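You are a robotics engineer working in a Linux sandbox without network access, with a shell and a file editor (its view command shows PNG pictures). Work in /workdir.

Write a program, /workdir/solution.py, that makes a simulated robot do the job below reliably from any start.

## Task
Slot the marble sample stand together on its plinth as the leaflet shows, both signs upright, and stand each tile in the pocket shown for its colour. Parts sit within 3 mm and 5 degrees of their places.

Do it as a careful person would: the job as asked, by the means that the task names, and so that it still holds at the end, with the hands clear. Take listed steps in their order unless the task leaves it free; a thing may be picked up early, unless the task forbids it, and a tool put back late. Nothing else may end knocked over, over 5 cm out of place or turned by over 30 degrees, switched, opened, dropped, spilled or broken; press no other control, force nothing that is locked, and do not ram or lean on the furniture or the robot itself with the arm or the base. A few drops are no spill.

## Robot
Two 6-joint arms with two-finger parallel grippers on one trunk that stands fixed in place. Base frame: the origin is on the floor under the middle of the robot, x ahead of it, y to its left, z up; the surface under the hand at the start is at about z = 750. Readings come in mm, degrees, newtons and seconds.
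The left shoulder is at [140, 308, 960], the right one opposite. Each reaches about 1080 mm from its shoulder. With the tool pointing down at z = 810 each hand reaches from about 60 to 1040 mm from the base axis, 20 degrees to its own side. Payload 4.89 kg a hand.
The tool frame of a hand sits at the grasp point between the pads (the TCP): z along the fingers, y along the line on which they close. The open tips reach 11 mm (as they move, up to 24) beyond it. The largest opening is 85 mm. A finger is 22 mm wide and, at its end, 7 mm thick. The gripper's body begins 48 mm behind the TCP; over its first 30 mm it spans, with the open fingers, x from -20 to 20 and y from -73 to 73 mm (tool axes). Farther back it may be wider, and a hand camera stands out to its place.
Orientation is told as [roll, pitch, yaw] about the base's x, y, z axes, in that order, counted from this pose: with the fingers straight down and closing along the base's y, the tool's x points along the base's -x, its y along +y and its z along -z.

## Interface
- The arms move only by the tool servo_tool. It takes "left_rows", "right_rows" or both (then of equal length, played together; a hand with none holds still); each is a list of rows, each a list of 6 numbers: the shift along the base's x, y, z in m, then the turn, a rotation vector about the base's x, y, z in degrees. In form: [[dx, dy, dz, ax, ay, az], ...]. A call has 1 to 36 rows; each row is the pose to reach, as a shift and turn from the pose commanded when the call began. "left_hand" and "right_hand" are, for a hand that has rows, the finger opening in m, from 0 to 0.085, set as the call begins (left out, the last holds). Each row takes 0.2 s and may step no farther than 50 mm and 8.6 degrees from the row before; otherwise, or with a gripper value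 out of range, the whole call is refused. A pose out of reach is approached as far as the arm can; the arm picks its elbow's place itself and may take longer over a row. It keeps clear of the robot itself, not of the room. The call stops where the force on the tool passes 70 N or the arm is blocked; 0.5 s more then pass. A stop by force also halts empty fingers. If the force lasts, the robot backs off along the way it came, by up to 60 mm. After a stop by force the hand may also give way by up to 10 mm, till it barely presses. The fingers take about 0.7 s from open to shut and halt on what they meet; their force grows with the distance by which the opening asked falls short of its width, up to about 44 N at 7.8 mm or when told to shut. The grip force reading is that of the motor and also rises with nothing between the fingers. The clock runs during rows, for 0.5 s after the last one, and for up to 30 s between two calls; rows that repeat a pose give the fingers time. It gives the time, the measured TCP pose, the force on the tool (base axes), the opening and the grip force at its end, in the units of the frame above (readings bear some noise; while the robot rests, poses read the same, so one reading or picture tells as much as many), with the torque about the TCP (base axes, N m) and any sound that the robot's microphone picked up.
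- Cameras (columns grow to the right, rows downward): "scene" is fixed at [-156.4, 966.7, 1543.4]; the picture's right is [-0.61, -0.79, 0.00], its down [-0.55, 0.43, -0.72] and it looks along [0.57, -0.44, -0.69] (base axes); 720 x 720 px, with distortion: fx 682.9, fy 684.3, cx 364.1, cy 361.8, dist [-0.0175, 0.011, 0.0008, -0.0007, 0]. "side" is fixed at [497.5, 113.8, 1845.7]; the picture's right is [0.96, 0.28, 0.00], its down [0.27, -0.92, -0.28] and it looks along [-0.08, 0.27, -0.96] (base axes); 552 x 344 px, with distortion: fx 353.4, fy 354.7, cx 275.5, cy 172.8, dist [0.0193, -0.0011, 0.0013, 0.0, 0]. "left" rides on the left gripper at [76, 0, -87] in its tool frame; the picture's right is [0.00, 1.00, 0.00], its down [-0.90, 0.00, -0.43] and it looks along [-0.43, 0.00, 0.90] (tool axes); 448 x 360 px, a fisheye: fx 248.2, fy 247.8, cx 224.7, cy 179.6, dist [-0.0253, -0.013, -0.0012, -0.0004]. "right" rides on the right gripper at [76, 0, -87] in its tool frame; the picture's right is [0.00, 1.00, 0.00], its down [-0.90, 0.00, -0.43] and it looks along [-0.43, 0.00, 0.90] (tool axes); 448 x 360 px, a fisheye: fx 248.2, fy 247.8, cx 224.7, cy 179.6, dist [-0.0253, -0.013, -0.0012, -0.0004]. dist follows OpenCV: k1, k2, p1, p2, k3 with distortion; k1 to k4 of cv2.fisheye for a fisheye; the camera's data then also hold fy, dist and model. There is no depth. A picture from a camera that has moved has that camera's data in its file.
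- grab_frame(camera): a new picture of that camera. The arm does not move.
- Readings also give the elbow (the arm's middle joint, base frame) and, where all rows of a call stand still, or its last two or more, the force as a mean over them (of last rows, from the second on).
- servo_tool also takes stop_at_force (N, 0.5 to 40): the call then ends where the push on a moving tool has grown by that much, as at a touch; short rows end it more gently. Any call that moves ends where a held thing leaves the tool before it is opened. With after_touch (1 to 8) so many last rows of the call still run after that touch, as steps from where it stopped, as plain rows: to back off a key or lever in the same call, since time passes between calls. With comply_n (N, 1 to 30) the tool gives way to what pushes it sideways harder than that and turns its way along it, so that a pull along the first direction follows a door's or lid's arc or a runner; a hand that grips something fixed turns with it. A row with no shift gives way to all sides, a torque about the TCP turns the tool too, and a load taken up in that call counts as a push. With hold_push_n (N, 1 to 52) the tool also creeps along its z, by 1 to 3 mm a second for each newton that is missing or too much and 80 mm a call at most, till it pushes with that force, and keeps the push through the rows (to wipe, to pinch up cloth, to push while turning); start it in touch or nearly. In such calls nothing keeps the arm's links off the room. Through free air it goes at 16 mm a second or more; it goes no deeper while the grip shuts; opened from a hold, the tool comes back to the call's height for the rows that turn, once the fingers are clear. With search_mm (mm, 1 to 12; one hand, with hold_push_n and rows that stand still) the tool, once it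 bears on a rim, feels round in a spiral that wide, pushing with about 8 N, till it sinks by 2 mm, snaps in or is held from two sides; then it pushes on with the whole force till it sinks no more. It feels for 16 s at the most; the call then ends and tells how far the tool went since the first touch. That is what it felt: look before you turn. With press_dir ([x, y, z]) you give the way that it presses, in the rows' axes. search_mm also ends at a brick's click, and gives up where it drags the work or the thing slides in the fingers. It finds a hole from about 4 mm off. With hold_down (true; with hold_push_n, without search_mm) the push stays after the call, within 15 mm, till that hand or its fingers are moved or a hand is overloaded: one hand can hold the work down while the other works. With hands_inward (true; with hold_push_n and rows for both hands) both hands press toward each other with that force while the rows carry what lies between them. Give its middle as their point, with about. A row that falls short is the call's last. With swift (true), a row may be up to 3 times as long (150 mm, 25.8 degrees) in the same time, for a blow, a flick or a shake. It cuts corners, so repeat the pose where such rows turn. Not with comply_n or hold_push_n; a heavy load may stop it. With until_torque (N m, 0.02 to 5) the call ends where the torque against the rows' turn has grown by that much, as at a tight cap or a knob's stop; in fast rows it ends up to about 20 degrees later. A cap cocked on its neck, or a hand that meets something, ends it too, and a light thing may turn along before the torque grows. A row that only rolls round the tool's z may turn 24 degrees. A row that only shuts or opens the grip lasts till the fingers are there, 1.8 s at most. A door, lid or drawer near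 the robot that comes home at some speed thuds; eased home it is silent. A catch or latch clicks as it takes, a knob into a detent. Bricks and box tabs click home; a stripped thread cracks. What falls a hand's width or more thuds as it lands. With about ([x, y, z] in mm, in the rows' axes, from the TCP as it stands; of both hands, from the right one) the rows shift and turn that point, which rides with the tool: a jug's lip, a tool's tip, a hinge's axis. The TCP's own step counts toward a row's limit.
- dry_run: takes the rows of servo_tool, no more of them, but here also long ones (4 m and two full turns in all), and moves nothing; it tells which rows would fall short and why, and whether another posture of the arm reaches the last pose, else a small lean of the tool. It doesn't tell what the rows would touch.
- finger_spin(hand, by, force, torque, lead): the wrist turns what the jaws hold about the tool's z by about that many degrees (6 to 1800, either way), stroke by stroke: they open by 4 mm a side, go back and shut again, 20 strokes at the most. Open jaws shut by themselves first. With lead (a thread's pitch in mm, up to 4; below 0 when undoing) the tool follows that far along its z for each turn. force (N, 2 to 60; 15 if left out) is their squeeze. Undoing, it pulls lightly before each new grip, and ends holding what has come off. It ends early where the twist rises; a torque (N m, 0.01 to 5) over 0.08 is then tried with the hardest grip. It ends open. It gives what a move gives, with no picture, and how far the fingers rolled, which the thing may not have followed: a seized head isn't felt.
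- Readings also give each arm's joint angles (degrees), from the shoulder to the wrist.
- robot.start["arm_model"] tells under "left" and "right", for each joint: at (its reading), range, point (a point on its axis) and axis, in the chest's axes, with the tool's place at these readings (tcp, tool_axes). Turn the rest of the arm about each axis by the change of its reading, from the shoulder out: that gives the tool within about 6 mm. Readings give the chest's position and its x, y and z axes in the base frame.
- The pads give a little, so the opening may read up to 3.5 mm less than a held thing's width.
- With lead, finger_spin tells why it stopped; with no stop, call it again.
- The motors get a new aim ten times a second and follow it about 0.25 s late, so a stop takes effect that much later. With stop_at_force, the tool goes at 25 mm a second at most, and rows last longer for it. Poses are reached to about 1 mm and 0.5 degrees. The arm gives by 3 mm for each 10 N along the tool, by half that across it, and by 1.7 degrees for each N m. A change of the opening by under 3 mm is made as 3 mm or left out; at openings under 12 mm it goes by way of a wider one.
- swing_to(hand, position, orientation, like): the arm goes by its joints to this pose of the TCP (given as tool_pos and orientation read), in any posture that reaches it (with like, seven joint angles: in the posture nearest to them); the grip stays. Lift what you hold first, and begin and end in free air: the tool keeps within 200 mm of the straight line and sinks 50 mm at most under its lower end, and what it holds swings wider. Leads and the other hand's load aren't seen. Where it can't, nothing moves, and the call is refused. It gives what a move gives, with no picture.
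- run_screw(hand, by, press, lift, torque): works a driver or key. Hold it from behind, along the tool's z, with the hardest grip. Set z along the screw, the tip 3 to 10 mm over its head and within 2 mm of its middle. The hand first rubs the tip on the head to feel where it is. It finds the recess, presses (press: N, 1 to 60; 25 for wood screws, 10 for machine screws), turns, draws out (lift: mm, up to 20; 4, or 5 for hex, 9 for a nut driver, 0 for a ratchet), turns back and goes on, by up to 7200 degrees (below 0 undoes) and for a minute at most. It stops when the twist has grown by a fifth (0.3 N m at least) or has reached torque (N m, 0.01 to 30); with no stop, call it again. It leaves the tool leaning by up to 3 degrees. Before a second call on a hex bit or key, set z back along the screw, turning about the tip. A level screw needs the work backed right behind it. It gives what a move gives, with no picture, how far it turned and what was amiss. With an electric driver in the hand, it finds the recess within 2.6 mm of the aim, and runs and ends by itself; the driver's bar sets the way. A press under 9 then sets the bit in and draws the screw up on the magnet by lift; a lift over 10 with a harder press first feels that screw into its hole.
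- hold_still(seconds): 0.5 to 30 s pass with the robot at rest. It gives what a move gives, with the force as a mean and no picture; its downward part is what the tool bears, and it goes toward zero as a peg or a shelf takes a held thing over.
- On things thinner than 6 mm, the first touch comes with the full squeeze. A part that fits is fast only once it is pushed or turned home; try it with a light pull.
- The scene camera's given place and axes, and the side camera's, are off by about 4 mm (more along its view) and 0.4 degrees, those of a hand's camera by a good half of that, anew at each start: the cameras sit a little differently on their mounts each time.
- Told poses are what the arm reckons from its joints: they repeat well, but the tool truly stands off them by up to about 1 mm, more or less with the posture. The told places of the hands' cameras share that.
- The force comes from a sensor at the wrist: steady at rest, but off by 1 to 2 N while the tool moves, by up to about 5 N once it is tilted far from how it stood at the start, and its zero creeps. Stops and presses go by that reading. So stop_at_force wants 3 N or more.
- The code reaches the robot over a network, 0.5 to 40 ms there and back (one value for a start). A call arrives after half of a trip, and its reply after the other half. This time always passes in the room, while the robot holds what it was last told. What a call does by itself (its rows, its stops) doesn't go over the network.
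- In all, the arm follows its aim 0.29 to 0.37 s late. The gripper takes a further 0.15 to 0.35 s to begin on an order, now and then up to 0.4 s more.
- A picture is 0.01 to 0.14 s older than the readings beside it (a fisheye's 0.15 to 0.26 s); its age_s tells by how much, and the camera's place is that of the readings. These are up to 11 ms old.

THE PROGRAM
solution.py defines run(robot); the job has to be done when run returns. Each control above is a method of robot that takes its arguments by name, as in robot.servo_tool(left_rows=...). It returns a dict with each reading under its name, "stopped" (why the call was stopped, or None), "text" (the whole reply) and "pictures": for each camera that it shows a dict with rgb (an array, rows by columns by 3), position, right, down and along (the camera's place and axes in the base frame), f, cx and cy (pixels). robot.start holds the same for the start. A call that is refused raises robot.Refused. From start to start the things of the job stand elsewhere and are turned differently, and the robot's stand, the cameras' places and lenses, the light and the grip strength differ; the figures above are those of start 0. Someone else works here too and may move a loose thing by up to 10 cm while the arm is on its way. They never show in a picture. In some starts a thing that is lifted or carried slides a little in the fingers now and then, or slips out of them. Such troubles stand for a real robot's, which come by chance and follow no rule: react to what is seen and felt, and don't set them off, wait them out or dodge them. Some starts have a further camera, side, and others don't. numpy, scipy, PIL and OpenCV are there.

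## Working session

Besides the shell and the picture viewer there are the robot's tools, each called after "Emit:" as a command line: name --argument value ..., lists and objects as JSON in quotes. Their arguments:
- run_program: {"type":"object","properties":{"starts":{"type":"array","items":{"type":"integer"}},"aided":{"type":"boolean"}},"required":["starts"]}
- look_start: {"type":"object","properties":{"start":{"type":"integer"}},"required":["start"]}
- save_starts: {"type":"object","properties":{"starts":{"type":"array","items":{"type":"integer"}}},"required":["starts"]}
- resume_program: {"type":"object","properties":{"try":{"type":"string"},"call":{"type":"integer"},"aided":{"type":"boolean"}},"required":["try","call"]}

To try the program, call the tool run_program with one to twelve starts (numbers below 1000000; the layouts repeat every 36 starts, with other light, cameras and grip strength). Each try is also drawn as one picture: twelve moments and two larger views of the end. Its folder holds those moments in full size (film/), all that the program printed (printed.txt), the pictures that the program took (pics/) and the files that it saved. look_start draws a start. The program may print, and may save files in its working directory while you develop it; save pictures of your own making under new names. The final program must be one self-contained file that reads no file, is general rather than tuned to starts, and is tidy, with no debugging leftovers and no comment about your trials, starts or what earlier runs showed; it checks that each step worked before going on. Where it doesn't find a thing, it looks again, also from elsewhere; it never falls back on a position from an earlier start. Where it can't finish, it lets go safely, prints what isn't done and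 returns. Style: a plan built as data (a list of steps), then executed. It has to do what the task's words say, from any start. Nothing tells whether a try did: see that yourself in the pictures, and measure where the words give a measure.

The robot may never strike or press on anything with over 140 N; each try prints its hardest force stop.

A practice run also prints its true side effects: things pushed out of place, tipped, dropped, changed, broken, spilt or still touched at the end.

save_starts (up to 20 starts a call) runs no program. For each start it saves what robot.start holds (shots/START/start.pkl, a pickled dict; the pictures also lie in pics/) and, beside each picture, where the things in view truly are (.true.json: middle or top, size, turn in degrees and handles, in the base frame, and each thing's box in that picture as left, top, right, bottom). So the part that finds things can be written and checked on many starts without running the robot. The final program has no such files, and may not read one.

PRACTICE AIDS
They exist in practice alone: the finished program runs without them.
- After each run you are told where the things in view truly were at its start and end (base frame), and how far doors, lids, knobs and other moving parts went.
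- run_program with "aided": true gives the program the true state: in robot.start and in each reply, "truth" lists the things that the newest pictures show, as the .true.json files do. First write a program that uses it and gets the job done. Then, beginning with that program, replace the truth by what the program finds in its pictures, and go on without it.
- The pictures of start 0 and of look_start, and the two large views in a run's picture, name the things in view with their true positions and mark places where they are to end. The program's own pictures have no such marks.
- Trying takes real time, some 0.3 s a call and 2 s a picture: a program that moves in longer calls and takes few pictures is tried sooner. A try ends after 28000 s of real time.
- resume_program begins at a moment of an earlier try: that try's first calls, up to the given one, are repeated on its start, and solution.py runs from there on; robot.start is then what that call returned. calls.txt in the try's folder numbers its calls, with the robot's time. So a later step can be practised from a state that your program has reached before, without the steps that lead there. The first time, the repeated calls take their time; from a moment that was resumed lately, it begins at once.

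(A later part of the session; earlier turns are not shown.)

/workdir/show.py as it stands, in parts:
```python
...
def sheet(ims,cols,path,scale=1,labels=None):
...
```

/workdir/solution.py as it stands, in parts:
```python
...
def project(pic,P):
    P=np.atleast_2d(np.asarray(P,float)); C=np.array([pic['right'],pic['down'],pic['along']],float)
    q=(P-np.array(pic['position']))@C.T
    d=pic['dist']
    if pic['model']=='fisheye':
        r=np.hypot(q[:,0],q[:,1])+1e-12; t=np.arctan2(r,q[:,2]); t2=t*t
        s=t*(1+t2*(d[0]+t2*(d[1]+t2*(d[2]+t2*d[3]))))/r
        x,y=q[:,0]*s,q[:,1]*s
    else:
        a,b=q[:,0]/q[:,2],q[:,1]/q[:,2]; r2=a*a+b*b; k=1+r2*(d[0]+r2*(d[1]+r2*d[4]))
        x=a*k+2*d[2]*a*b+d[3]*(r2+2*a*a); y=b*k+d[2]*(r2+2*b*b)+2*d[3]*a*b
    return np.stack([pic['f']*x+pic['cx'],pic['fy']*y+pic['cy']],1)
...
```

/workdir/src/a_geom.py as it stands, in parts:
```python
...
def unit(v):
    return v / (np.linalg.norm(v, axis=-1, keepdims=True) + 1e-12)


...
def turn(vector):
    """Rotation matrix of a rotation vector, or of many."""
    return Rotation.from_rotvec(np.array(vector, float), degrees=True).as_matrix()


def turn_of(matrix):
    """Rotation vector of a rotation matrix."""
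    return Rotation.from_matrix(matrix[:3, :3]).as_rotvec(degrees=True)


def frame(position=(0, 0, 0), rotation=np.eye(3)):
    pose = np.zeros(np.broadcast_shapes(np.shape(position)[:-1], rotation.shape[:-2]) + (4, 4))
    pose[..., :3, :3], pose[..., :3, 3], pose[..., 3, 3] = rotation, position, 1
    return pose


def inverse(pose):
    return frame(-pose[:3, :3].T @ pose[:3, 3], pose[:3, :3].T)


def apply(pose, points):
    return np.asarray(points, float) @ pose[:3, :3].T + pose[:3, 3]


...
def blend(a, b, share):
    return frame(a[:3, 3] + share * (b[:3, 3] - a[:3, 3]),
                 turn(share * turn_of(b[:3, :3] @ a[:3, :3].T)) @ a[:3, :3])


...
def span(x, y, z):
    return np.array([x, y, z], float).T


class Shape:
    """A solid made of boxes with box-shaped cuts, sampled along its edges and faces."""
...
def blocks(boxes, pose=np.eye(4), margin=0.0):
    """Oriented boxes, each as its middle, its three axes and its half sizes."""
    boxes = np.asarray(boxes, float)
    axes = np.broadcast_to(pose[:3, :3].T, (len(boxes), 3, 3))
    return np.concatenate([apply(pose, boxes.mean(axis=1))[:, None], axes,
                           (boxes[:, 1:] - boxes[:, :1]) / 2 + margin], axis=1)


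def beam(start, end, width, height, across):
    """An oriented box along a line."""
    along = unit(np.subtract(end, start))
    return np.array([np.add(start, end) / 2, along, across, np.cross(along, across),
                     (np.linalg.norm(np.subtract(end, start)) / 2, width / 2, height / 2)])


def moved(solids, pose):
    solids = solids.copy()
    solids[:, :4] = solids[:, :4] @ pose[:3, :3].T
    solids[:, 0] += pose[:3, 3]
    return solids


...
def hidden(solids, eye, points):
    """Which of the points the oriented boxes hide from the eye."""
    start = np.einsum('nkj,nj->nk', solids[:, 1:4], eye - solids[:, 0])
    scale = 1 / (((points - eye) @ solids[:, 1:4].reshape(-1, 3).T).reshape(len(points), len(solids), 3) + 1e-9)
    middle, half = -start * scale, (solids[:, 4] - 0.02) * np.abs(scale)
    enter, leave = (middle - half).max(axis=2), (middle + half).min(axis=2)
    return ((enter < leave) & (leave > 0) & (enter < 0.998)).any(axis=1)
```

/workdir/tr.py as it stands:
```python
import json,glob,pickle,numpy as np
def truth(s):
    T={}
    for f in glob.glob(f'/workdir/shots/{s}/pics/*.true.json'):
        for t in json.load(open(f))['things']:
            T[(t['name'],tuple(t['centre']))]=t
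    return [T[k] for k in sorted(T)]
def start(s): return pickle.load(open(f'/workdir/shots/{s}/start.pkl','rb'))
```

View /workdir/v/a.png

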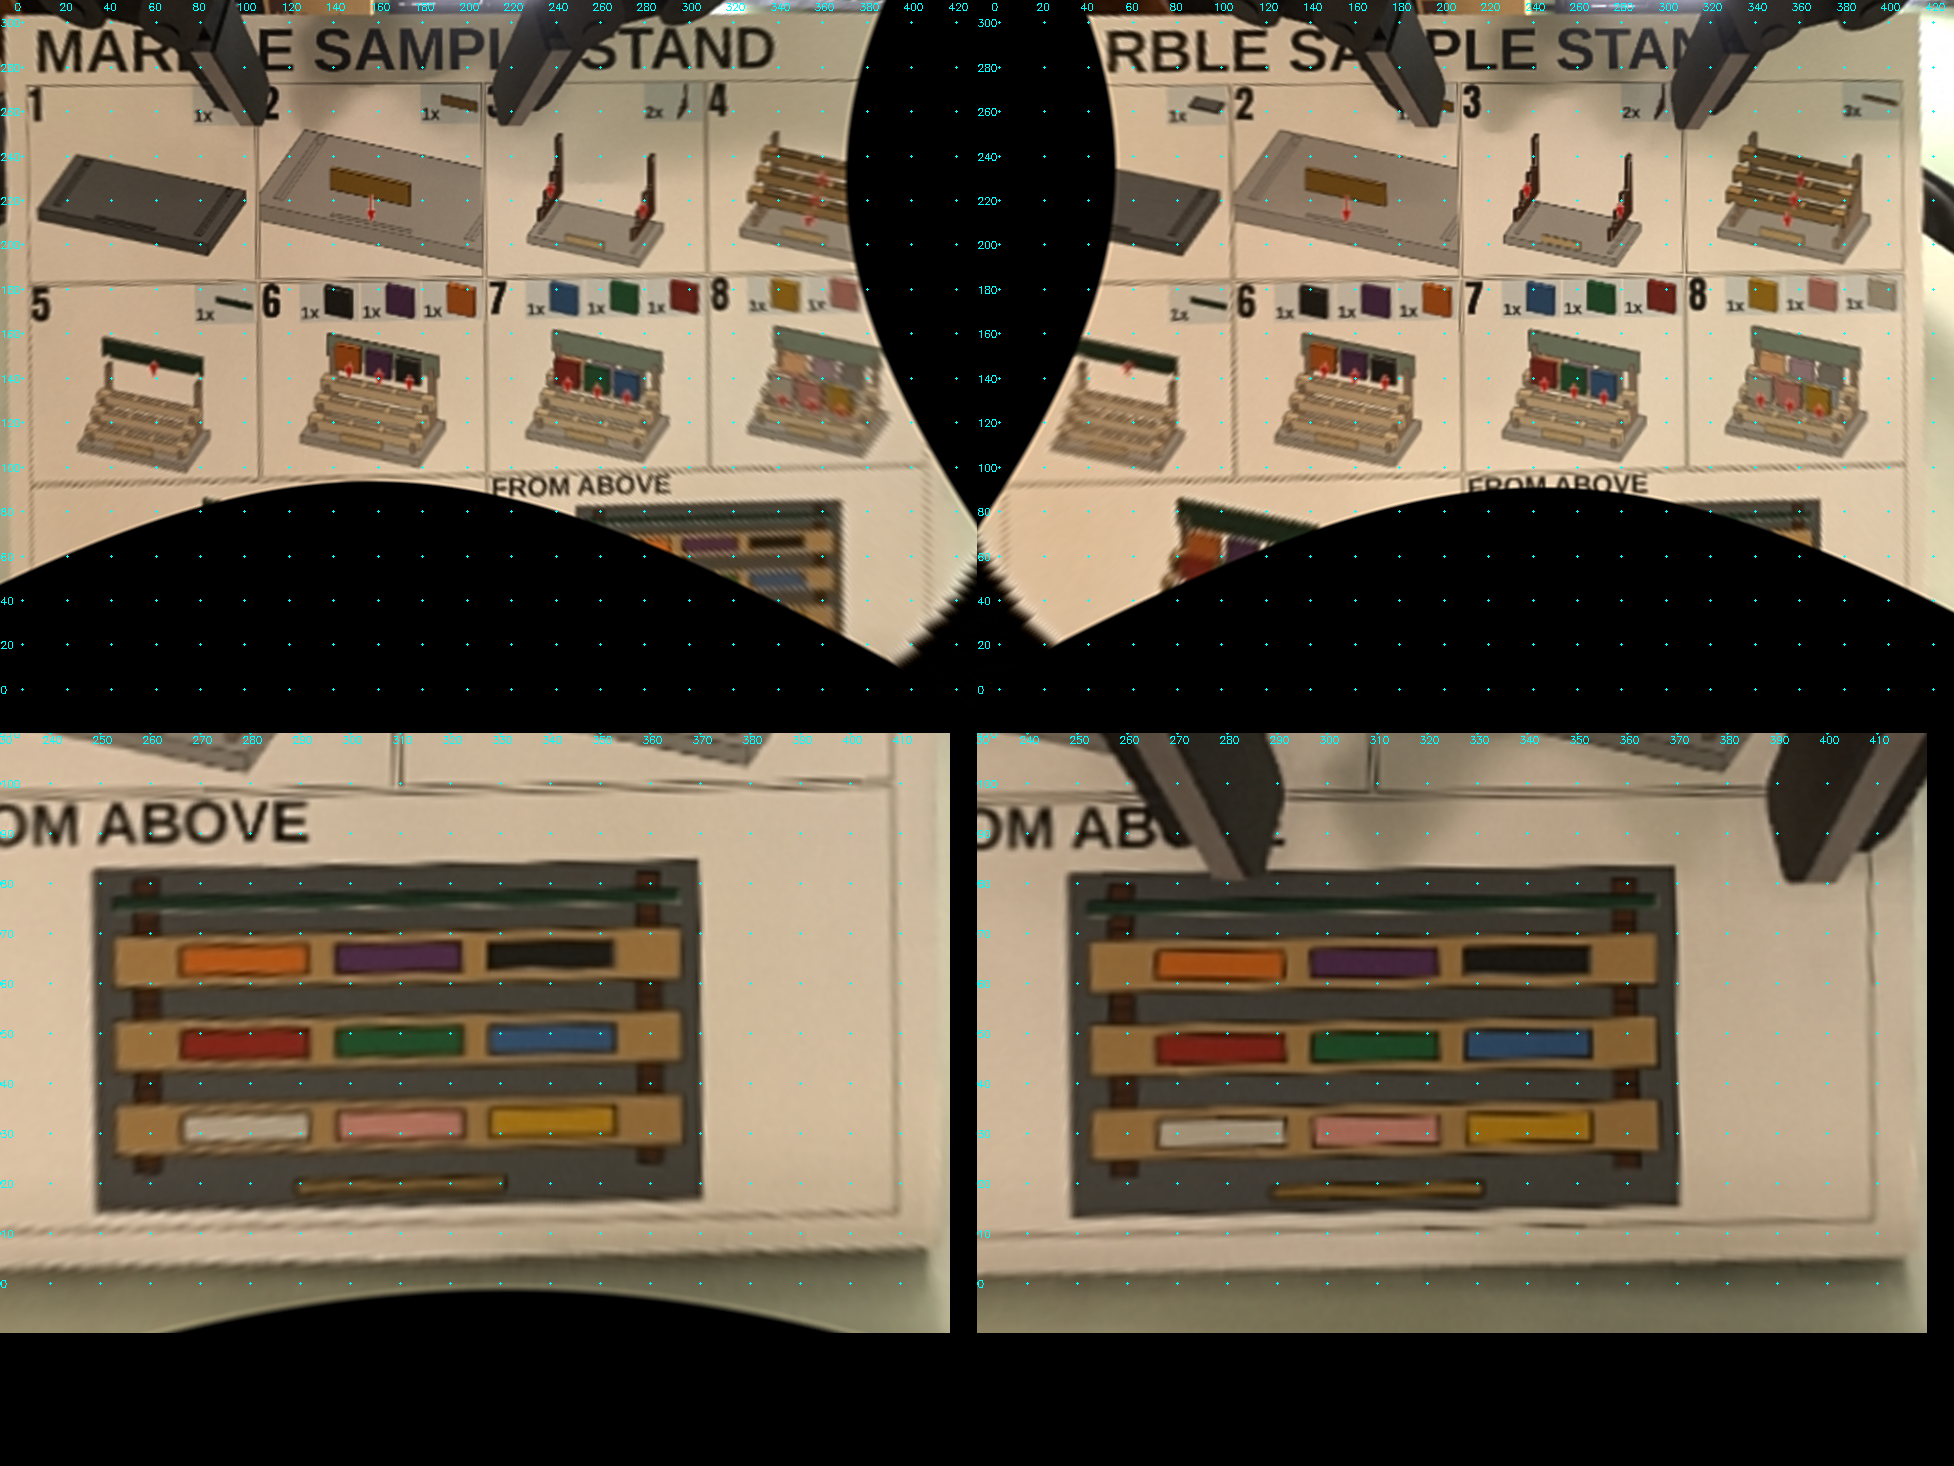

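```bash
cd /workdir && cat > src/b_parts.py <<'E'
# ---------------------------------------------------------------- the kit
# Every part has its origin in the middle of its foot: x to the right, y to the back, z up.

TABLE_Z = 750.0
PLAY = 1.2
PLINTH_TOP, SIDE_SLOT, PLATE_SLOT, POCKET, NOTCH = 20.0, 12.0, 10.0, 15.0, 8.0
TRAY_TOP, TRAY_SLOT = 12.0, 8.0
SIDE_X, SIDE_Y, PLATE_Y = 108.0, 5.75, -64.75
SEATS = [(-44.0, 22.0), (-8.0, 46.0), (28.0, 70.0)]
FORK = (53.5, 136.0)
POCKETS_X = (-66.0, 0.0, 66.0)
CHART_SCALE, LEAFLET_LEAN = 0.465, 60.0


def standing(size, x=0.0, y=0.0, z=0.0):
    return box(size, (x, y, z + size[2] / 2))


def notches():
    return [standing((10 + PLAY, 30, NOTCH), x) for x in (-SIDE_X, SIDE_X)]


def chart_shape():
    """The leaflet's view from above, as a flat relief."""
    rows = [y + SIDE_Y for y, _ in SEATS]
    solids = [standing((260, 146.5, 0.4))] + [standing((244, 22, 0.8), 0, y) for y in rows]
    cuts = [standing((55, 13, 1), x, y, 0.4) for y in rows for x in POCKETS_X]
    return Shape(CHART_SCALE * np.array(solids), CHART_SCALE * np.array(cuts))


@dataclass(eq=False)
class Kind:
    """What is known of a part: its shape, colour, half turns that leave it the same, and where to hold it."""
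    shape: Shape
    colour: tuple
    flips: tuple = ()
    holds: tuple = ()
    stance: tuple = (0, 0, 0)
    backing: tuple = ()

    @cached_property
    def symmetries(self):
        middle = frame(self.shape.centre)
        return [np.eye(4)] + [middle @ frame(rotation=turn(180 * axis)) @ inverse(middle) for axis in self.flips]

    @cached_property
    def rests(self):
        """The part's poses on a level surface at the origin, the upright one first."""
        poses = []
        for vector in (self.stance, 90 * X, -90 * X, 180 * X, 90 * Y, -90 * Y):
            rotation = turn(vector)
            if not any(np.allclose((rotation @ s[:3, :3])[2], p[2, :3]) for s in self.symmetries for p in poses):
                middle = rotation @ self.shape.centre
                poses.append(frame((-middle[0], -middle[1], -(self.shape.corners @ rotation[2]).min()), rotation))
        return poses


PLINTH = Kind(
    Shape([standing((260, 146.5, PLINTH_TOP))],
          [standing((10 + PLAY, 125 + PLAY, SIDE_SLOT), x, SIDE_Y, PLINTH_TOP - SIDE_SLOT) for x in (-SIDE_X, SIDE_X)]
          + [standing((90 + PLAY, 5 + PLAY, PLATE_SLOT), 0, PLATE_Y, PLINTH_TOP - PLATE_SLOT)]),
    colour=(82, 86, 80))
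PLATE = Kind(
    Shape([standing((90, 5, 26))], step=2), colour=(105, 72, 18), flips=(Z,),
    holds=[(Y, [(x, 0, z) for x in (-30, -15, 0, 15, 30) for z in (9, 13, 17)]),
           (Z, [(x, y, 13) for x in (-25, 0, 25) for y in (-8, -2, 2, 8)])])
SIDE = Kind(
    Shape([span((-5, 5), (front, 62.5), (0, top)) for front, top in ((-62.5, 30), (-26, 54), (10, 78), (44.5, 150))],
          [standing((12, 22 + PLAY, 150), 0, y, z) for y, z in SEATS] + [standing((12, 6 + PLAY, 50), 0, *FORK)]),
    colour=(55, 33, 19),
    holds=[(X, [(0, 26, 50), (0, 14, 52), (0, 0, 30), (0, -10, 28), (0, 45, 55), (0, 45, 35),
                (0, 53.5, 120), (0, 53.5, 100), (0, 57, 120), (0, 50, 120), (0, 57, 90), (0, 50, 90)]),
           (Y, [(x, 53.5, z) for x in (-3, 3, -8, 8) for z in (95, 120)])])
RAIL = Kind(
    Shape([standing((244, 22, 25))],
          [standing((54 + PLAY, 12 + PLAY, POCKET), x, 0, 25 - POCKET) for x in POCKETS_X] + notches()),
    colour=(150, 118, 70), flips=(Z,),
    holds=[(Y, [(x, 0, z) for x in (-85, -60, -30, 0, 30, 60, 85) for z in (8, 12.5, 17)]),
           (Z, [(x, y, 12.5) for x in (-60, -33, 33, 60) for y in (-3, 0, 3)])])
HEADER = Kind(
    Shape([standing((244, 6, 50))], notches()), colour=(30, 44, 27), flips=(Z,),
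    holds=[(Y, [(x, 0, z) for x in (-85, -60, -35, 0, 35, 60, 85) for z in (18, 25, 32)]),
           (Z, [(x, y, 25) for x in (-60, -30, 30, 60) for y in (-8, -2, 2, 8)])])
TILE_SHAPE = Shape([standing((54, 12, 60))], step=2)
TILE_HOLDS = [(X, [(0, y, z) for y in (-3, 0, 3) for z in (12, 15, 24, 30, 36, 45, 48)]),
              (Y, [(0, 0, z) for z in (20, 30, 40)])]
TILES = {name: Kind(TILE_SHAPE, colour, (X, Y, Z), TILE_HOLDS) for name, colour in {
    'white': (175, 155, 132), 'pink': (185, 120, 105), 'yellow': (160, 120, 22),
    'red': (112, 32, 22), 'green': (38, 88, 48), 'blue': (46, 72, 100),
    'orange': (165, 78, 18), 'purple': (78, 46, 76), 'black': (38, 35, 26)}.items()}
LEAFLET = Kind(chart_shape(), colour=(90, 72, 48), stance=LEAFLET_LEAN * X,
               backing=[span((-315, 108), (-46, 253), (-4, -1))])


@dataclass(eq=False)
class Thing:
    """A body with its pose, told from its parent: the plinth, a hand, or nothing for the base frame."""
    name: str
    kind: Kind = None
    local: np.ndarray = None
    parent: object = None

    @property
    def known(self):
        return self.local is not None

    @property
    def pose(self):
        return self.local if self.parent is None else self.parent.pose @ self.local

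    @property
    def centre(self):
        return apply(self.pose, self.kind.shape.centre)

    @property
    def heights(self):
        return apply(self.pose, self.kind.shape.corners)[:, 2]

    @property
    def solids(self):
        return blocks([*self.kind.shape.boxes, *self.kind.backing], self.pose)

    def put(self, pose, parent=None):
        self.parent, self.local = parent, pose if parent is None else inverse(parent.pose) @ pose
E
cat > src/c_arm.py <<'E'
# ---------------------------------------------------------------- the arms

UPPER_ARM, FOREARM, WRIST_OFFSET, WRIST_LINK, HAND_LENGTH = 425.0, 392.0, 134.0, 100.0, 242.0
LONGEST_SPAN, WIDEST_ROLL, FULL_OPENING = 804.0, 171.0, 85.0
TOOL_DOWN = np.diag([-1.0, 1.0, -1.0])
CAMERA_MOUNT = frame((76, 0, -87), turn(-25.5 * Y) @ turn(90 * Z))


def tip_reach(opening):
    """How far the finger tips stand beyond the TCP."""
    return np.sqrt(57.5 ** 2 - (opening / 2 - 5.7) ** 2) - 33


def gripper(opening, caution=1.0):
    """The hand as oriented boxes in the tool frame, its camera last; caution scales the room kept round them."""
    inner, tip = opening / 2, tip_reach(opening)
    solids = []
    for sign in (-1, 1):
        def finger(x, near, far, back, front, margin):
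            return blocks([span((-x, x), sorted((sign * (inner + near), sign * (inner + far))),
                                (tip - back, tip - front))], margin=margin * caution)[0]

        def link(start, end, width, thickness, margin):
            return beam((0, sign * start[0], start[1]), (0, sign * end[0], end[1]),
                        width + 2 * margin * caution, thickness + 2 * margin * caution, X)

        solids += [finger(11, 0, 7.5, 37.5, 0, 0.9), finger(7.5, 7.5, 13.5, 42, 5, 0.9),
                   link((inner + 9, tip - 7.5), (inner + 27.5, tip - 49.5), 15, 10, 0.9),
                   link((inner + 8, tip - 40), (14, -60), 39, 14, 1.5),
                   link((inner + 24, tip - 44), (60 + inner / 8, -76), 28, 16, 2)]
    body = [span((-20, 20), (-35, 35), (-78, -48)), span((-20, 20), (-73, 73), (-90, -64)),
            span((-32, 32), (-55, 55), (-105, -78)), span((-57, -32), (-20, 20), (-122, -82)),
            span((-42, 42), (-42, 42), (-300, -100)), span((38, 100), (-18, 18), (-135, -100)),
            span((70, 100), (-18, 18), (-120, -80))]
    return np.vstack([solids, blocks(body, margin=4 * caution)])


def line(start, end, step=45.0, angle=8.0):
    """Rows along the straight way between two poses, without the first."""
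    distance, rotation = gap(start, end)
    count = int(max(1, np.ceil(distance / step), np.ceil(rotation / angle)))
    return [blend(start, end, k / count) for k in range(1, count + 1)]


class Arm:
    """One arm: its kinematics, its latest readings and the pose last commanded (aim)."""

    def __init__(self, robot, name):
        self.robot, self.name = robot, name
        self.base = np.add(robot.start['arm_model'][name]['point'][0], robot.start['chest position'])
        self.outward = 1 if name == 'left' else -1
        self.camera = Thing('camera', local=CAMERA_MOUNT, parent=self)
        self.calibrated = False
        self.read(robot.start)
        self.aim = self.pose

    def read(self, reply):
        def reading(key):
            return np.array(reply[f'{self.name}_{key}'], float)

        rotation = Rotation.from_euler('xyz', reading('orientation'), degrees=True).as_matrix() @ TOOL_DOWN
        self.pose = frame(reading('tool_pos'), rotation)
        self.force, self.opening = reading('contact_force'), float(np.clip(reading('grip_width'), 0, FULL_OPENING))

    def posture(self, poses):
        """Inverse kinematics with the elbow up, for one tool pose or many."""
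        way = poses[..., :3, 2]
        wrist = poses[..., :3, 3] - HAND_LENGTH * way - self.base
        radius = np.maximum(np.hypot(wrist[..., 0], wrist[..., 1]), WRIST_OFFSET)
        azimuth = np.arctan2(wrist[..., 1], wrist[..., 0]) + self.outward * np.arcsin(WRIST_OFFSET / radius)
        out = np.stack([np.cos(azimuth), np.sin(azimuth), 0 * azimuth], axis=-1)
        across = np.cross(Z, out)
        link = unit(np.cross(way, across))
        knuckle = wrist - WRIST_LINK * link
        ahead, up = dot(knuckle, out), knuckle[..., 2]
        stretch = np.hypot(ahead, up)
        opened = np.arccos(np.clip((UPPER_ARM ** 2 + stretch ** 2 - FOREARM ** 2) / (2 * UPPER_ARM * stretch), -1, 1))
        shoulder = np.arctan2(ahead, up) - opened
        elbow = UPPER_ARM * (np.sin(shoulder)[..., None] * out + np.cos(shoulder)[..., None] * Z)
        forearm = np.arctan2(ahead - dot(elbow, out), up - elbow[..., 2])
        return dict(out=out, across=across, link=link, knuckle=knuckle, elbow=elbow, stretch=stretch, ahead=ahead,
                    bend=np.degrees(forearm - np.arctan2(-link[..., 2], dot(link, out))),
                    lean=np.degrees(np.arcsin(np.clip(dot(way, across), -1, 1))),
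                    roll=np.degrees(np.arctan2(dot(np.cross(link, poses[..., :3, 0]), way),
                                               -dot(link, poses[..., :3, 0]))))

    def slack(self, poses):
        """How far the poses are from the arm's limits, roughly in degrees; below zero they are out of reach."""
        p = self.posture(poses)
        return np.min([(LONGEST_SPAN - p['stretch']) / 3, (p['stretch'] - 170) / 3, (p['ahead'] - 90) / 3,
                       WIDEST_ROLL - np.abs(p['roll']), 62 - np.abs(p['lean']), p['bend'] + 10, 215 - p['bend']], axis=0)

    def links(self, pose, margin=8.0):
        """Upper arm, forearm and the two wrist housings as oriented boxes."""
        p = self.posture(pose)
        across, elbow, knuckle = p['across'], self.base + p['elbow'], self.base + p['knuckle']
        aside = -self.outward * WRIST_OFFSET * across
        past = 55 * unit(elbow - self.base)
        ends = [(self.base + aside - past, elbow + aside + past, 120), (elbow, knuckle - aside, 86),
                (knuckle - 1.4 * aside, knuckle, 80), (knuckle - 55 * p['link'], knuckle + WRIST_LINK * p['link'], 80)]
        return np.array([beam(a, b, size + 2 * margin, size + 2 * margin, side)
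                         for (a, b, size), side in zip(ends, (across, across, p['link'], across))])

    def solids(self, pose, opening, caution=1.0):
        return np.vstack([moved(gripper(opening, caution), pose), self.links(pose, 8 * caution)])

    def play(self, poses, opening=None, rest=0, **options):
        """Goes through the poses, one a row, and rests for so many rows; tells why it was stopped, if it was."""
        poses = list(poses) or [self.aim]
        poses += [poses[-1]] * rest
        if opening is not None:
            options[f'{self.name}_hand'] = float(np.clip(opening, 0, FULL_OPENING)) / 1000
        while poses:
            count = next((k for k, pose in enumerate(poses[:36]) if gap(self.aim, pose)[1] > 100), 36)
            rows = np.array([[*(pose[:3, 3] - self.aim[:3, 3]).round(1) / 1000,
                              *turn_of(pose[:3, :3] @ self.aim[:3, :3].T).round(2)] for pose in poses[:count]])
            poses = poses[count:]
            before = self.force
            reply = self.robot.servo_tool(**{f'{self.name}_rows': rows.tolist()}, **options)
            options.pop(f'{self.name}_hand', None)
            self.read(reply)
            self.aim = frame(self.aim[:3, 3] + 1000 * rows[-1, :3], turn(rows[-1, 3:]) @ self.aim[:3, :3])
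            if reply['stopped']:
                self.aim = self.pose
                return reply['stopped']
        return None

    def settle(self):
        """In free air, draws the tracked aim toward what is measured, so that errors don't pile up."""
        distance, angle = gap(self.aim, self.pose)
        self.aim = blend(self.aim, self.pose, 0.2 if distance < 1.5 and angle < 0.8 else 1.0)
E
cat > src/d_vision.py <<'E'
# ---------------------------------------------------------------- vision

BINS = 8


class View:
    """A picture with its lens and, for a hand's camera, the pose and shape of the hand."""

    def __init__(self, picture, arm=None):
        self.rgb = picture['rgb'].astype(np.float32)
        self.focal = np.array([picture['f'], picture.get('fy', picture['f'])], np.float32)
        self.middle = np.array([picture['cx'], picture['cy']], np.float32)
        self.distortion = [float(k) for k in picture.get('dist', [0] * 5)]
        self.fisheye = picture.get('model') == 'fisheye'
        if arm:
            self.tool, self.camera = arm.pose, arm.camera
            self.fingers = moved(gripper(arm.opening + 1.5, 0)[:-2], arm.pose)
        else:
            axes = Rotation.from_matrix(np.transpose([picture[k] for k in ('right', 'down', 'along')])).as_matrix()
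            self.tool, self.camera = frame(picture['position'], axes), Thing('camera', local=np.eye(4))
            self.fingers = np.zeros((0, 5, 3))

    @property
    def pose(self):
        return self.tool @ self.camera.local

    @property
    def eye(self):
        return self.pose[:3, 3]

    def bent(self, angle):
        a, k = angle * angle, self.distortion
        return angle * (1 + a * (k[0] + a * (k[1] + a * (k[2] + a * k[3]))))

    def distorted(self, x, y):
        r, k = x * x + y * y, self.distortion
        scale = 1 + r * (k[0] + r * (k[1] + r * k[4]))
        return (x * scale + 2 * k[2] * x * y + k[3] * (r + 2 * x * x),
                y * scale + 2 * k[3] * x * y + k[2] * (r + 2 * y * y))

    def project(self, points):
        pose = self.pose.astype(points.dtype)
        x, y, z = (pose[:3, :3].T @ (points.reshape(-1, 3) - pose[:3, 3]).T)
        if self.fisheye:
            radius = np.sqrt(x * x + y * y) + 1e-6
            scale = self.bent(np.minimum(np.arctan2(radius, z), 1.4)) / radius
            x, y = x * scale, y * scale
        else:
            z = np.maximum(z, 0.4 * np.hypot(x, y) + 1e-6)
            x, y = self.distorted(x / z, y / z)
        return (np.stack([x, y], axis=-1) * self.focal + self.middle).reshape(points.shape[:-1] + (2,))

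    def rays(self, pixels):
        seen = (pixels - self.middle) / self.focal
        if self.fisheye:
            radius = angle = np.linalg.norm(seen, axis=1) + 1e-9
            for _ in range(6):
                angle = np.minimum(angle + radius - self.bent(angle), 1.4)
            rays = np.column_stack([seen * (np.sin(angle) / radius)[:, None], np.cos(angle)])
        else:
            flat = seen
            for _ in range(6):
                flat = flat + seen - np.column_stack(self.distorted(*flat.T))
            rays = unit(np.column_stack([flat, np.ones(len(flat))]))
        return rays @ self.pose[:3, :3].T

    def framed(self, pixels, border=5):
        height, width = self.rgb.shape[:2]
        u, v = pixels[..., 0], pixels[..., 1]
        inside = (u > border) & (u < width - 1 - border) & (v > border) & (v < height - 1 - border)
        if self.fisheye:
            inside &= np.hypot(u - self.middle[0], v - self.middle[1]) < 0.98 * self.focal[0] - border
        return inside

    def colours(self, pixels):
        spots = pixels.reshape(-1, 1 if pixels.ndim == 2 else pixels.shape[-2], 2).astype(np.float32)
        return cv2.remap(self.rgb, spots, None, cv2.INTER_CUBIC).reshape(pixels.shape[:-1] + (3,))

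    @cached_property
    def usable(self):
        """The pixels that show the room and not the hand."""
        height, width = self.rgb.shape[:2]
        pixels = np.stack(np.meshgrid(np.arange(0, width, 4) + 1.5, np.arange(0, height, 4) + 1.5), axis=-1)
        free = self.framed(pixels, 1)
        if len(self.fingers):
            free &= ~hidden(self.fingers, self.eye, self.eye + 300 * self.rays(pixels.reshape(-1, 2))).reshape(free.shape)
        free = cv2.resize(free.astype(np.uint8), (width, height), interpolation=cv2.INTER_NEAREST)
        return cv2.erode(free, np.ones((5, 5), np.uint8)) > 0

    @cached_property
    def edges(self):
        """For each pixel, how much of an edge it is (0 to 1) and the angle of the edge's normal."""
        smooth = cv2.GaussianBlur(self.rgb, (0, 0), 0.7)
        gx, gy = (cv2.Sobel(smooth, cv2.CV_32F, *order, scale=1 / 8) for order in ((1, 0), (0, 1)))
        double, mixed, power = (cv2.GaussianBlur(m, (0, 0), 0.7) for m in
                                (dot(gx, gx) - dot(gy, gy), 2 * dot(gx, gy), dot(gx, gx) + dot(gy, gy)))
        angle = np.arctan2(mixed, double) / 2
        slope = np.sqrt(dot(gx, gx) + dot(gy, gy))
        u, v = np.meshgrid(*(np.arange(n, dtype=np.float32) for n in slope.shape[::-1]))
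        crest = np.all([slope >= 0.97 * cv2.remap(slope, u + k * np.cos(angle), v + k * np.sin(angle), cv2.INTER_LINEAR)
                        for k in (-1, 1)], axis=0)
        straight = np.hypot(double, mixed) / (power + 1e-3)
        strength = np.clip((slope - 2) / (3 + 0.08 * smooth.mean(axis=2)), 0, 1) * straight * crest * self.usable
        return strength.astype(np.float32), angle

    @cached_property
    def responses(self):
        """How well an edge of each direction is matched at each pixel: coarse, middling and fine."""
        strength, angle = self.edges
        layers = np.stack([strength * np.maximum(np.cos(2 * (angle - np.pi * k / BINS)), 0) ** 2
                           for k in range(BINS)], axis=-1).astype(np.float32)
        levels = []
        for fade, steps in ((0.85, 5), (0.75, 3), (0.55, 2)):
            spread = layers
            for k in range(steps):
                kernel = cv2.getStructuringElement(cv2.MORPH_RECT if k % 2 else cv2.MORPH_CROSS, (3, 3))
                spread = np.maximum(spread, fade * cv2.dilate(spread, kernel))
            levels.append((255 * cv2.GaussianBlur(spread, (0, 0), 0.6)).astype(np.uint8))
        return levels


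def likeness(pixels, colour):
    """How well the pixels match a colour under any likely light, from 0 to 1."""
    colour = np.array(colour, np.float32)
    gain = np.clip(pixels @ colour / (colour @ colour), 0.42, 1.9)[..., None]
    error = pixels - gain * colour
    return np.exp(-0.5 * dot(error, error) / (4 + 0.085 * gain[..., 0] * np.linalg.norm(colour)) ** 2)


class Finder:
    """Scores and improves guesses (x, y, z, yaw) at where a part rests in one attitude."""

    def __init__(self, kind, rest, views, heights, random):
        self.rest, self.views, self.heights, self.random = rest, views, heights, random
        shape, rotation = kind.shape, rest[:3, :3]
        points, normals = apply(rest, shape.points), shape.normals @ rotation.T
        skin, skin_normals = apply(rest, shape.skin), shape.skin_normals @ rotation.T
        lowest = points[:, 2].min() + min(0.3 * np.ptp(points[:, 2]), TRAY_SLOT + 1)
        solids = blocks(shape.boxes, rest)
        eyes = [apply(rest, shape.centre) + 400 * turn(a * Z) @ (0.6, 0, 0.8) for a in range(0, 360, 45)]

        def choose(spots, count):
            shown = np.mean([~hidden(solids, eye, spots) for eye in eyes], axis=0)
            good = np.flatnonzero((shown > 0.3) & (spots[:, 2] > lowest))
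            return good[np.linspace(0, len(good) - 1, min(count, len(good))).astype(int)]

        edge, face = choose(points, 64), choose(skin, 32)
        self.points, self.tangents, self.normals = points[edge], (shape.tangents @ rotation.T)[edge], normals[edge]
        self.skin, self.skin_normals = skin[face], skin_normals[face]
        self.likeness = [likeness(cv2.GaussianBlur(view.rgb, (0, 0), 0.6), kind.colour) for view in views]

    def pose(self, guess):
        return frame(guess[:3], turn(guess[3] * Z)) @ self.rest

    def seeds(self, count, around, radius):
        """Guesses that lay a level edge of the part on an edge of its colour in a picture."""
        guesses = []
        for view, match in zip(self.views, self.likeness):
            strength, angle = view.edges
            weight = strength * cv2.dilate(match, np.ones((5, 5), np.uint8)) ** 2
            v, u = np.nonzero(weight > 0.1)
            pixels = np.column_stack([u, v]).astype(float)
            along = np.column_stack([-np.sin(angle[v, u]), np.cos(angle[v, u])])
            rays, beside = view.rays(pixels), view.rays(pixels + along)
            rays, beside = (r / np.maximum(-r[:, 2:], 1e-3) for r in (rays, beside))
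            ground = view.eye + rays * (view.eye[2] - self.heights[0] - self.points[:, 2].mean())
            weight = weight[v, u] * (np.linalg.norm(ground[:, :2] - around[:2], axis=1) < radius + np.abs(self.points).max())
            if weight.sum() < 3:
                continue
            number = int(min(count, 60 * weight.sum()))
            i = self.random.choice(len(weight), number, p=weight / weight.sum())
            j = self.random.choice(np.flatnonzero(np.abs(self.tangents[:, 2]) < 0.01), number)
            z, way = self.random.choice(self.heights, number), beside[i] - rays[i]
            yaw = (np.arctan2(way[:, 1], way[:, 0]) - np.arctan2(self.tangents[j, 1], self.tangents[j, 0])
                   + np.pi * self.random.integers(2, size=number))
            spot = view.eye + rays[i] * (view.eye[2] - z - self.points[j, 2])[:, None]
            spot -= np.einsum('nij,nj->ni', turn(np.degrees(yaw)[:, None] * Z), self.points[j])
            found = np.column_stack([spot, np.degrees(yaw)])
            found = found[np.linalg.norm(found[:, :2] - around[:2], axis=1) < radius]
            guesses.append(found[np.argsort(-self.score(found, 0, [view]))[:400]])
        return np.vstack(guesses) if guesses else np.zeros((0, 4))

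    def score(self, guesses, level, only=None):
        """The share of the part's edges and faces that the pictures bear out."""
        guesses = guesses.astype(np.float32)
        rotations = turn(guesses[:, 3:] * Z).astype(np.float32)
        sums = np.zeros((4, len(guesses)))

        def placed(points):
            return np.tensordot(rotations, points.astype(np.float32), (2, 1)).transpose(0, 2, 1) + guesses[:, None, :3]

        points, ahead, skin = placed(self.points), placed(self.points + self.tangents), placed(self.skin)
        for view, match in zip(self.views, self.likeness):
            if only and view not in only:
                continue
            eye = np.einsum('nji,nj->ni', rotations, view.eye - guesses[:, :3])
            size = np.array(match.shape[::-1]) - 1

            def look_up(pixels, facing):
                u, v = np.moveaxis(np.clip(pixels + 0.5, 0, size).astype(np.int32), -1, 0)
                return v, u, facing & view.usable[v, u] & (u > 0) & (v > 0) & (u < size[0]) & (v < size[1])

            pixels = view.project(points)
            way = view.project(ahead) - pixels
            fronts = [eye @ n.T > dot(n, self.points) for n in self.normals.transpose(1, 0, 2)]
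            v, u, seen = look_up(pixels, fronts[0] | fronts[1])
            direction = np.rint(np.arctan2(way[..., 0], -way[..., 1]) * (BINS / np.pi)).astype(np.int32) % BINS
            weight = seen * np.hypot(way[..., 0], way[..., 1]) * np.where(fronts[0] & fronts[1], 0.5, 1)
            sums[:2] += dot(weight, view.responses[level][v, u, direction]) / 255, weight.sum(axis=1)
            distance = np.linalg.norm(eye, axis=1)[:, None]
            facing = (eye @ self.skin_normals.T - dot(self.skin_normals, self.skin)) / distance
            v, u, seen = look_up(view.project(skin), facing > 0)
            weight = seen * facing * view.focal[0] / distance
            sums[2:] += dot(weight, match[v, u]), weight.sum(axis=1)
        return sums[0] / (sums[1] + 0.08 * len(self.points)) * np.sqrt(sums[2] / (sums[3] + 0.02 * len(self.skin)))

    def search(self, around, radius, count=6000):
        """The best few poses, with their scores."""
        guesses = self.seeds(count, around, radius)
        reach = np.abs(self.points[:, :2]).max()
        for level, keep, spread in ((0, 40, 6), (0, 24, 4), (1, 12, 3), (1, 8, 2), (2, 6, 1.2), (2, 6, 0.6)):
            if not len(guesses):
                return []
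            guesses = self.distinct(guesses, self.score(guesses, level), keep, reach)
            for _ in range(2):
                steps = self.random.normal(size=(len(guesses), 30, 4)) * spread * (1, 1, 0.5, 57 / reach)
                steps *= self.random.random(steps.shape) < 0.6
                steps[:, 0] = 0
                tried = guesses[:, None] + steps
                tried[..., 2] = np.clip(tried[..., 2], min(self.heights) - 3, max(self.heights) + 3)
                best = self.score(tried.reshape(-1, 4), level).reshape(len(guesses), -1).argmax(axis=1)
                guesses = tried[np.arange(len(tried)), best]
        return [(score, self.pose(guess)) for score, guess in zip(self.score(guesses, 2), guesses)]

    @staticmethod
    def distinct(guesses, scores, keep, reach):
        guesses, kept = guesses[np.argsort(-scores)], []
        while len(guesses) and len(kept) < keep:
            kept.append(guesses[0])
            apart = np.linalg.norm(guesses[:, :3] - guesses[0, :3], axis=1)
            guesses = guesses[apart + reach * np.abs(np.sin(np.radians(guesses[:, 3] - guesses[0, 3]) / 2)) > 8]
        return np.array(kept)
E
cat > build.py <<'E'
import glob,sys
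def source(extra=(),upto='z'):
    fs=[f for f in sorted(glob.glob('/workdir/src/?_*.py')) if f.split('/')[-1][0]<=upto]+list(extra)
    return '\n\n'.join(open(f).read().rstrip()+'\n' for f in fs)
if __name__=='__main__':
    open('/workdir/solution.py','w').write(source(sys.argv[1:]))
E
cat > lib.py <<'E'
import build,time,pickle,glob,sys,os
open('/tmp/sol_%d.py'%os.getpid(),'w').write(build.source())
exec(compile(build.source(),'/tmp/sol_%d.py'%os.getpid(),'exec'))
from show import sheet
import tr
np.set_printoptions(precision=2,suppress=True,linewidth=200)
class FakeRobot:
    def __init__(s,st): s.start=st
def draw(im,view,kind,pose,sc=1,col=(0,255,0)):
    P=apply(pose,kind.shape.points); P=P[~hidden(blocks(kind.shape.boxes,pose),view.eye,P)]
    for q in (view.project(P)+.5)*sc-.5: cv2.circle(im,tuple(np.round(np.clip(q,-999,9999)*16).astype(int)),10,col,-1,cv2.LINE_AA,4)
def canvas(view,sc=1): return cv2.resize(np.clip(view.rgb,0,255).astype(np.uint8),None,fx=sc,fy=sc,interpolation=cv2.INTER_CUBIC)
def kind_of(name):
    for k,v in (('plinth',PLINTH),('side',SIDE),('rail',RAIL),('header',HEADER),('plate',PLATE)):
        if k in name: return v
    return TILES[name.split()[0]] if 'tile' in name else None
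E
cat > t1.py <<'E'
from lib import *
ims=[]
for s in range(int(sys.argv[1]),int(sys.argv[2])):
    st=tr.start(s); rb=FakeRobot(st); arms={h:Arm(rb,h) for h in('left','right')}
    for h,a in arms.items():
        p=a.posture(a.pose); j=st[h+'_joint angles']
        assert abs(p['bend']-j[4])<.6 and abs(abs(p['roll'])-abs(j[6]))<.6,(p,j)
    t=[t for t in tr.truth(s) if 'plinth' in t['name']][0]
    out=[]
    for cam in('scene','left','right'):
        t0=time.time()
        v=View(st['pictures'][cam],arms.get(cam))
        r=Finder(PLINTH,PLINTH.rests[0],[v],[750.],np.random.default_rng(0)).search(np.array([500,200,0]),1000)
        r.sort(key=lambda x:-x[0])
        if not r: out.append('none'); continue
        sc,T=r[0]; e=np.linalg.norm(T[:2,3]-t['centre'][:2]); dy=(turn_of(T)[2]-t['yaw']+180)%360-180
        out.append(f'{cam} {sc:.2f} e{e:4.0f} y{dy:5.0f} t{time.time()-t0:.1f}')
        if cam=='scene':
            r2=Finder(LEAFLET,LEAFLET.rests[0],[v],[763.],np.random.default_rng(0)).search(T[:3,3],400); r2.sort(key=lambda x:-x[0])
            im=canvas(v); draw(im,v,PLINTH,T); draw(im,v,LEAFLET,r2[0][1],col=(255,0,255)); ims.append(im); out.append(f'leaf {r2[0][0]:.2f}')
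    print(s,' | '.join(out))
sheet(ims[:12],4,'v/a.png',.68)
E
python t1.py 0 40
```

```text
0 scene 0.54 e   5 y   -0 t0.6 | leaf 0.45 | left 0.45 e   2 y   -0 t0.2 | right 0.43 e   1 y   -1 t0.2
1 scene 0.45 e  10 y   -1 t0.4 | leaf 0.48 | left 0.42 e   5 y    0 t0.2 | right 0.46 e   4 y   -0 t0.2
2 scene 0.47 e   6 y   -1 t0.5 | leaf 0.45 | left 0.45 e   0 y   -0 t0.2 | right 0.40 e   4 y    0 t0.2
3 scene 0.41 e   8 y   -0 t0.4 | leaf 0.41 | left 0.44 e   4 y   -0 t0.2 | right 0.42 e   3 y    1 t0.2
4 scene 0.35 e   7 y   -0 t0.4 | leaf 0.43 | left 0.41 e   4 y   -0 t0.2 | right 0.32 e   4 y   -0 t0.2
5 scene 0.44 e  10 y   -1 t0.4 | leaf 0.57 | left 0.20 e 218 y   86 t0.2 | right 0.43 e   3 y   -1 t0.2
6 scene 0.47 e   6 y    0 t0.4 | leaf 0.45 | left 0.41 e   1 y   -0 t0.2 | right 0.44 e   1 y   -1 t0.2
7 scene 0.50 e  11 y   -1 t0.4 | leaf 0.54 | left 0.45 e   1 y   -0 t0.2 | right 0.49 e   2 y   -0 t0.2
8 scene 0.45 e   9 y   -0 t0.4 | leaf 0.54 | left 0.43 e   1 y   -0 t0.2 | right 0.39 e   9 y    2 t0.2
9 scene 0.46 e   9 y   -0 t0.4 | leaf 0.50 | left 0.48 e   1 y    0 t0.2 | right 0.38 e   1 y   -1 t0.2
10 scene 0.41 e  13 y   -0 t0.4 | leaf 0.51 | left 0.42 e   3 y   -1 t0.2 | right 0.37 e   5 y   -1 t0.2
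11 scene 0.50 e  12 y   -1 t0.4 | leaf 0.54 | left 0.18 e 825 y  165 t0.2 | right 0.46 e   2 y   -0 t0.2
12 scene 0.45 e   3 y   -1 t0.4 | leaf 0.50 | left 0.46 e   4 y   -1 t0.2 | right 0.27 e  10 y   -4 t0.2
13 scene 0.45 e  12 y    0 t0.4 | leaf 0.51 | left 0.49 e   0 y    0 t0.2 | right 0.33 e   3 y   -1 t0.2
14 scene 0.44 e   4 y   -1 t0.4 | leaf 0.63 | left 0.45 e   1 y   -0 t0.2 | right 0.40 e   7 y   -1 t0.2
15 scene 0.51 e   3 y   -0 t0.4 | leaf 0.38 | left 0.46 e   4 y   -0 t0.2 | right 0.36 e   5 y    0 t0.2
16 scene 0.53 e   7 y   -0 t0.3 | leaf 0.43 | left 0.46 e   2 y   -0 t0.2 | right 0.43 e   2 y   -1 t0.2
17 scene 0.44 e   4 y    1 t0.3 | leaf 0.58 | left 0.44 e   1 y    0 t0.2 | right 0.32 e   7 y -179 t0.2
18 scene 0.47 e   4 y   -0 t0.4 | leaf 0.55 | left 0.41 e   3 y   -1 t0.2 | right 0.46 e   2 y    1 t0.2
19 scene 0.53 e  10 y    1 t0.5 | leaf 0.48 | left 0.46 e   2 y   -0 t0.2 | right 0.51 e   4 y   -0 t0.2
20 scene 0.40 e   9 y   -1 t0.4 | leaf 0.48 | left 0.24 e  65 y  -93 t0.2 | right 0.37 e   2 y   -2 t0.2
21 scene 0.50 e   3 y    0 t0.4 | leaf 0.53 | left 0.51 e   2 y    0 t0.2 | right 0.30 e   4 y   -1 t0.2
22 scene 0.45 e   4 y    0 t0.4 | leaf 0.50 | left 0.32 e   6 y    1 t0.2 | right 0.51 e   4 y    0 t0.2
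23 scene 0.46 e   8 y    0 t0.4 | leaf 0.47 | left 0.19 e 188 y   95 t0.2 | right 0.44 e   2 y    0 t0.2
24 scene 0.48 e   8 y    0 t0.4 | leaf 0.43 | left 0.38 e   8 y -179 t0.2 | right 0.41 e   3 y    1 t0.2
25 scene 0.47 e   8 y   -0 t0.4 | leaf 0.42 | left 0.42 e   1 y   -1 t0.2 | right 0.33 e   4 y   -0 t0.2
26 scene 0.50 e  10 y   -0 t0.4 | leaf 0.59 | left 0.46 e   2 y    0 t0.2 | right 0.36 e   4 y    1 t0.2
27 scene 0.55 e   9 y   -1 t0.4 | leaf 0.45 | left 0.41 e   8 y   -0 t0.2 | right 0.20 e 179 y  178 t0.2
28 scene 0.45 e  15 y    0 t0.4 | leaf 0.39 | left 0.46 e   4 y   -0 t0.2 | right 0.46 e   2 y   -1 t0.2
29 scene 0.44 e   7 y   -1 t0.4 | leaf 0.54 | left 0.19 e 481 y -147 t0.2 | right 0.40 e   8 y    1 t0.2
30 scene 0.51 e   2 y   -1 t0.4 | leaf 0.47 | left 0.42 e   3 y    0 t0.2 | right 0.40 e   7 y   -2 t0.2
31 scene 0.41 e   9 y   -1 t0.4 | leaf 0.47 | left 0.48 e   2 y    1 t0.2 | right 0.36 e   4 y   -1 t0.2
32 scene 0.52 e   7 y    1 t0.4 | leaf 0.59 | left 0.40 e   2 y    0 t0.2 | right 0.34 e   5 y    0 t0.2
33 scene 0.47 e   3 y   -0 t0.4 | leaf 0.49 | left 0.50 e   4 y   -1 t0.2 | right 0.33 e   4 y -180 t0.2
34 scene 0.50 e  10 y    0 t0.3 | leaf 0.55 | left 0.49 e   5 y   -0 t0.2 | right 0.40 e   7 y   -0 t0.2
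35 scene 0.46 e  13 y    0 t0.4 | leaf 0.42 | left 0.39 e   5 y    0 t0.2 | right 0.32 e  15 y  179 t0.2
36 scene 0.55 e   9 y   -0 t0.4 | leaf 0.56 | left 0.44 e   4 y   -1 t0.2 | right 0.43 e   3 y   -0 t0.2
37 scene 0.47 e   6 y    1 t0.4 | leaf 0.39 | left 0.45 e   5 y    0 t0.2 | right 0.32 e  12 y   -1 t0.2
38 scene 0.42 e  10 y   -1 t0.4 | leaf 0.47 | left 0.48 e   5 y   -1 t0.2 | right 0.45 e   4 y    0 t0.2
39 scene 0.51 e   3 y    0 t0.4 | leaf 0.58 | left 0.46 e   2 y   -0 t0.2 | right 0.38 e   7 y   -0 t0.2
```

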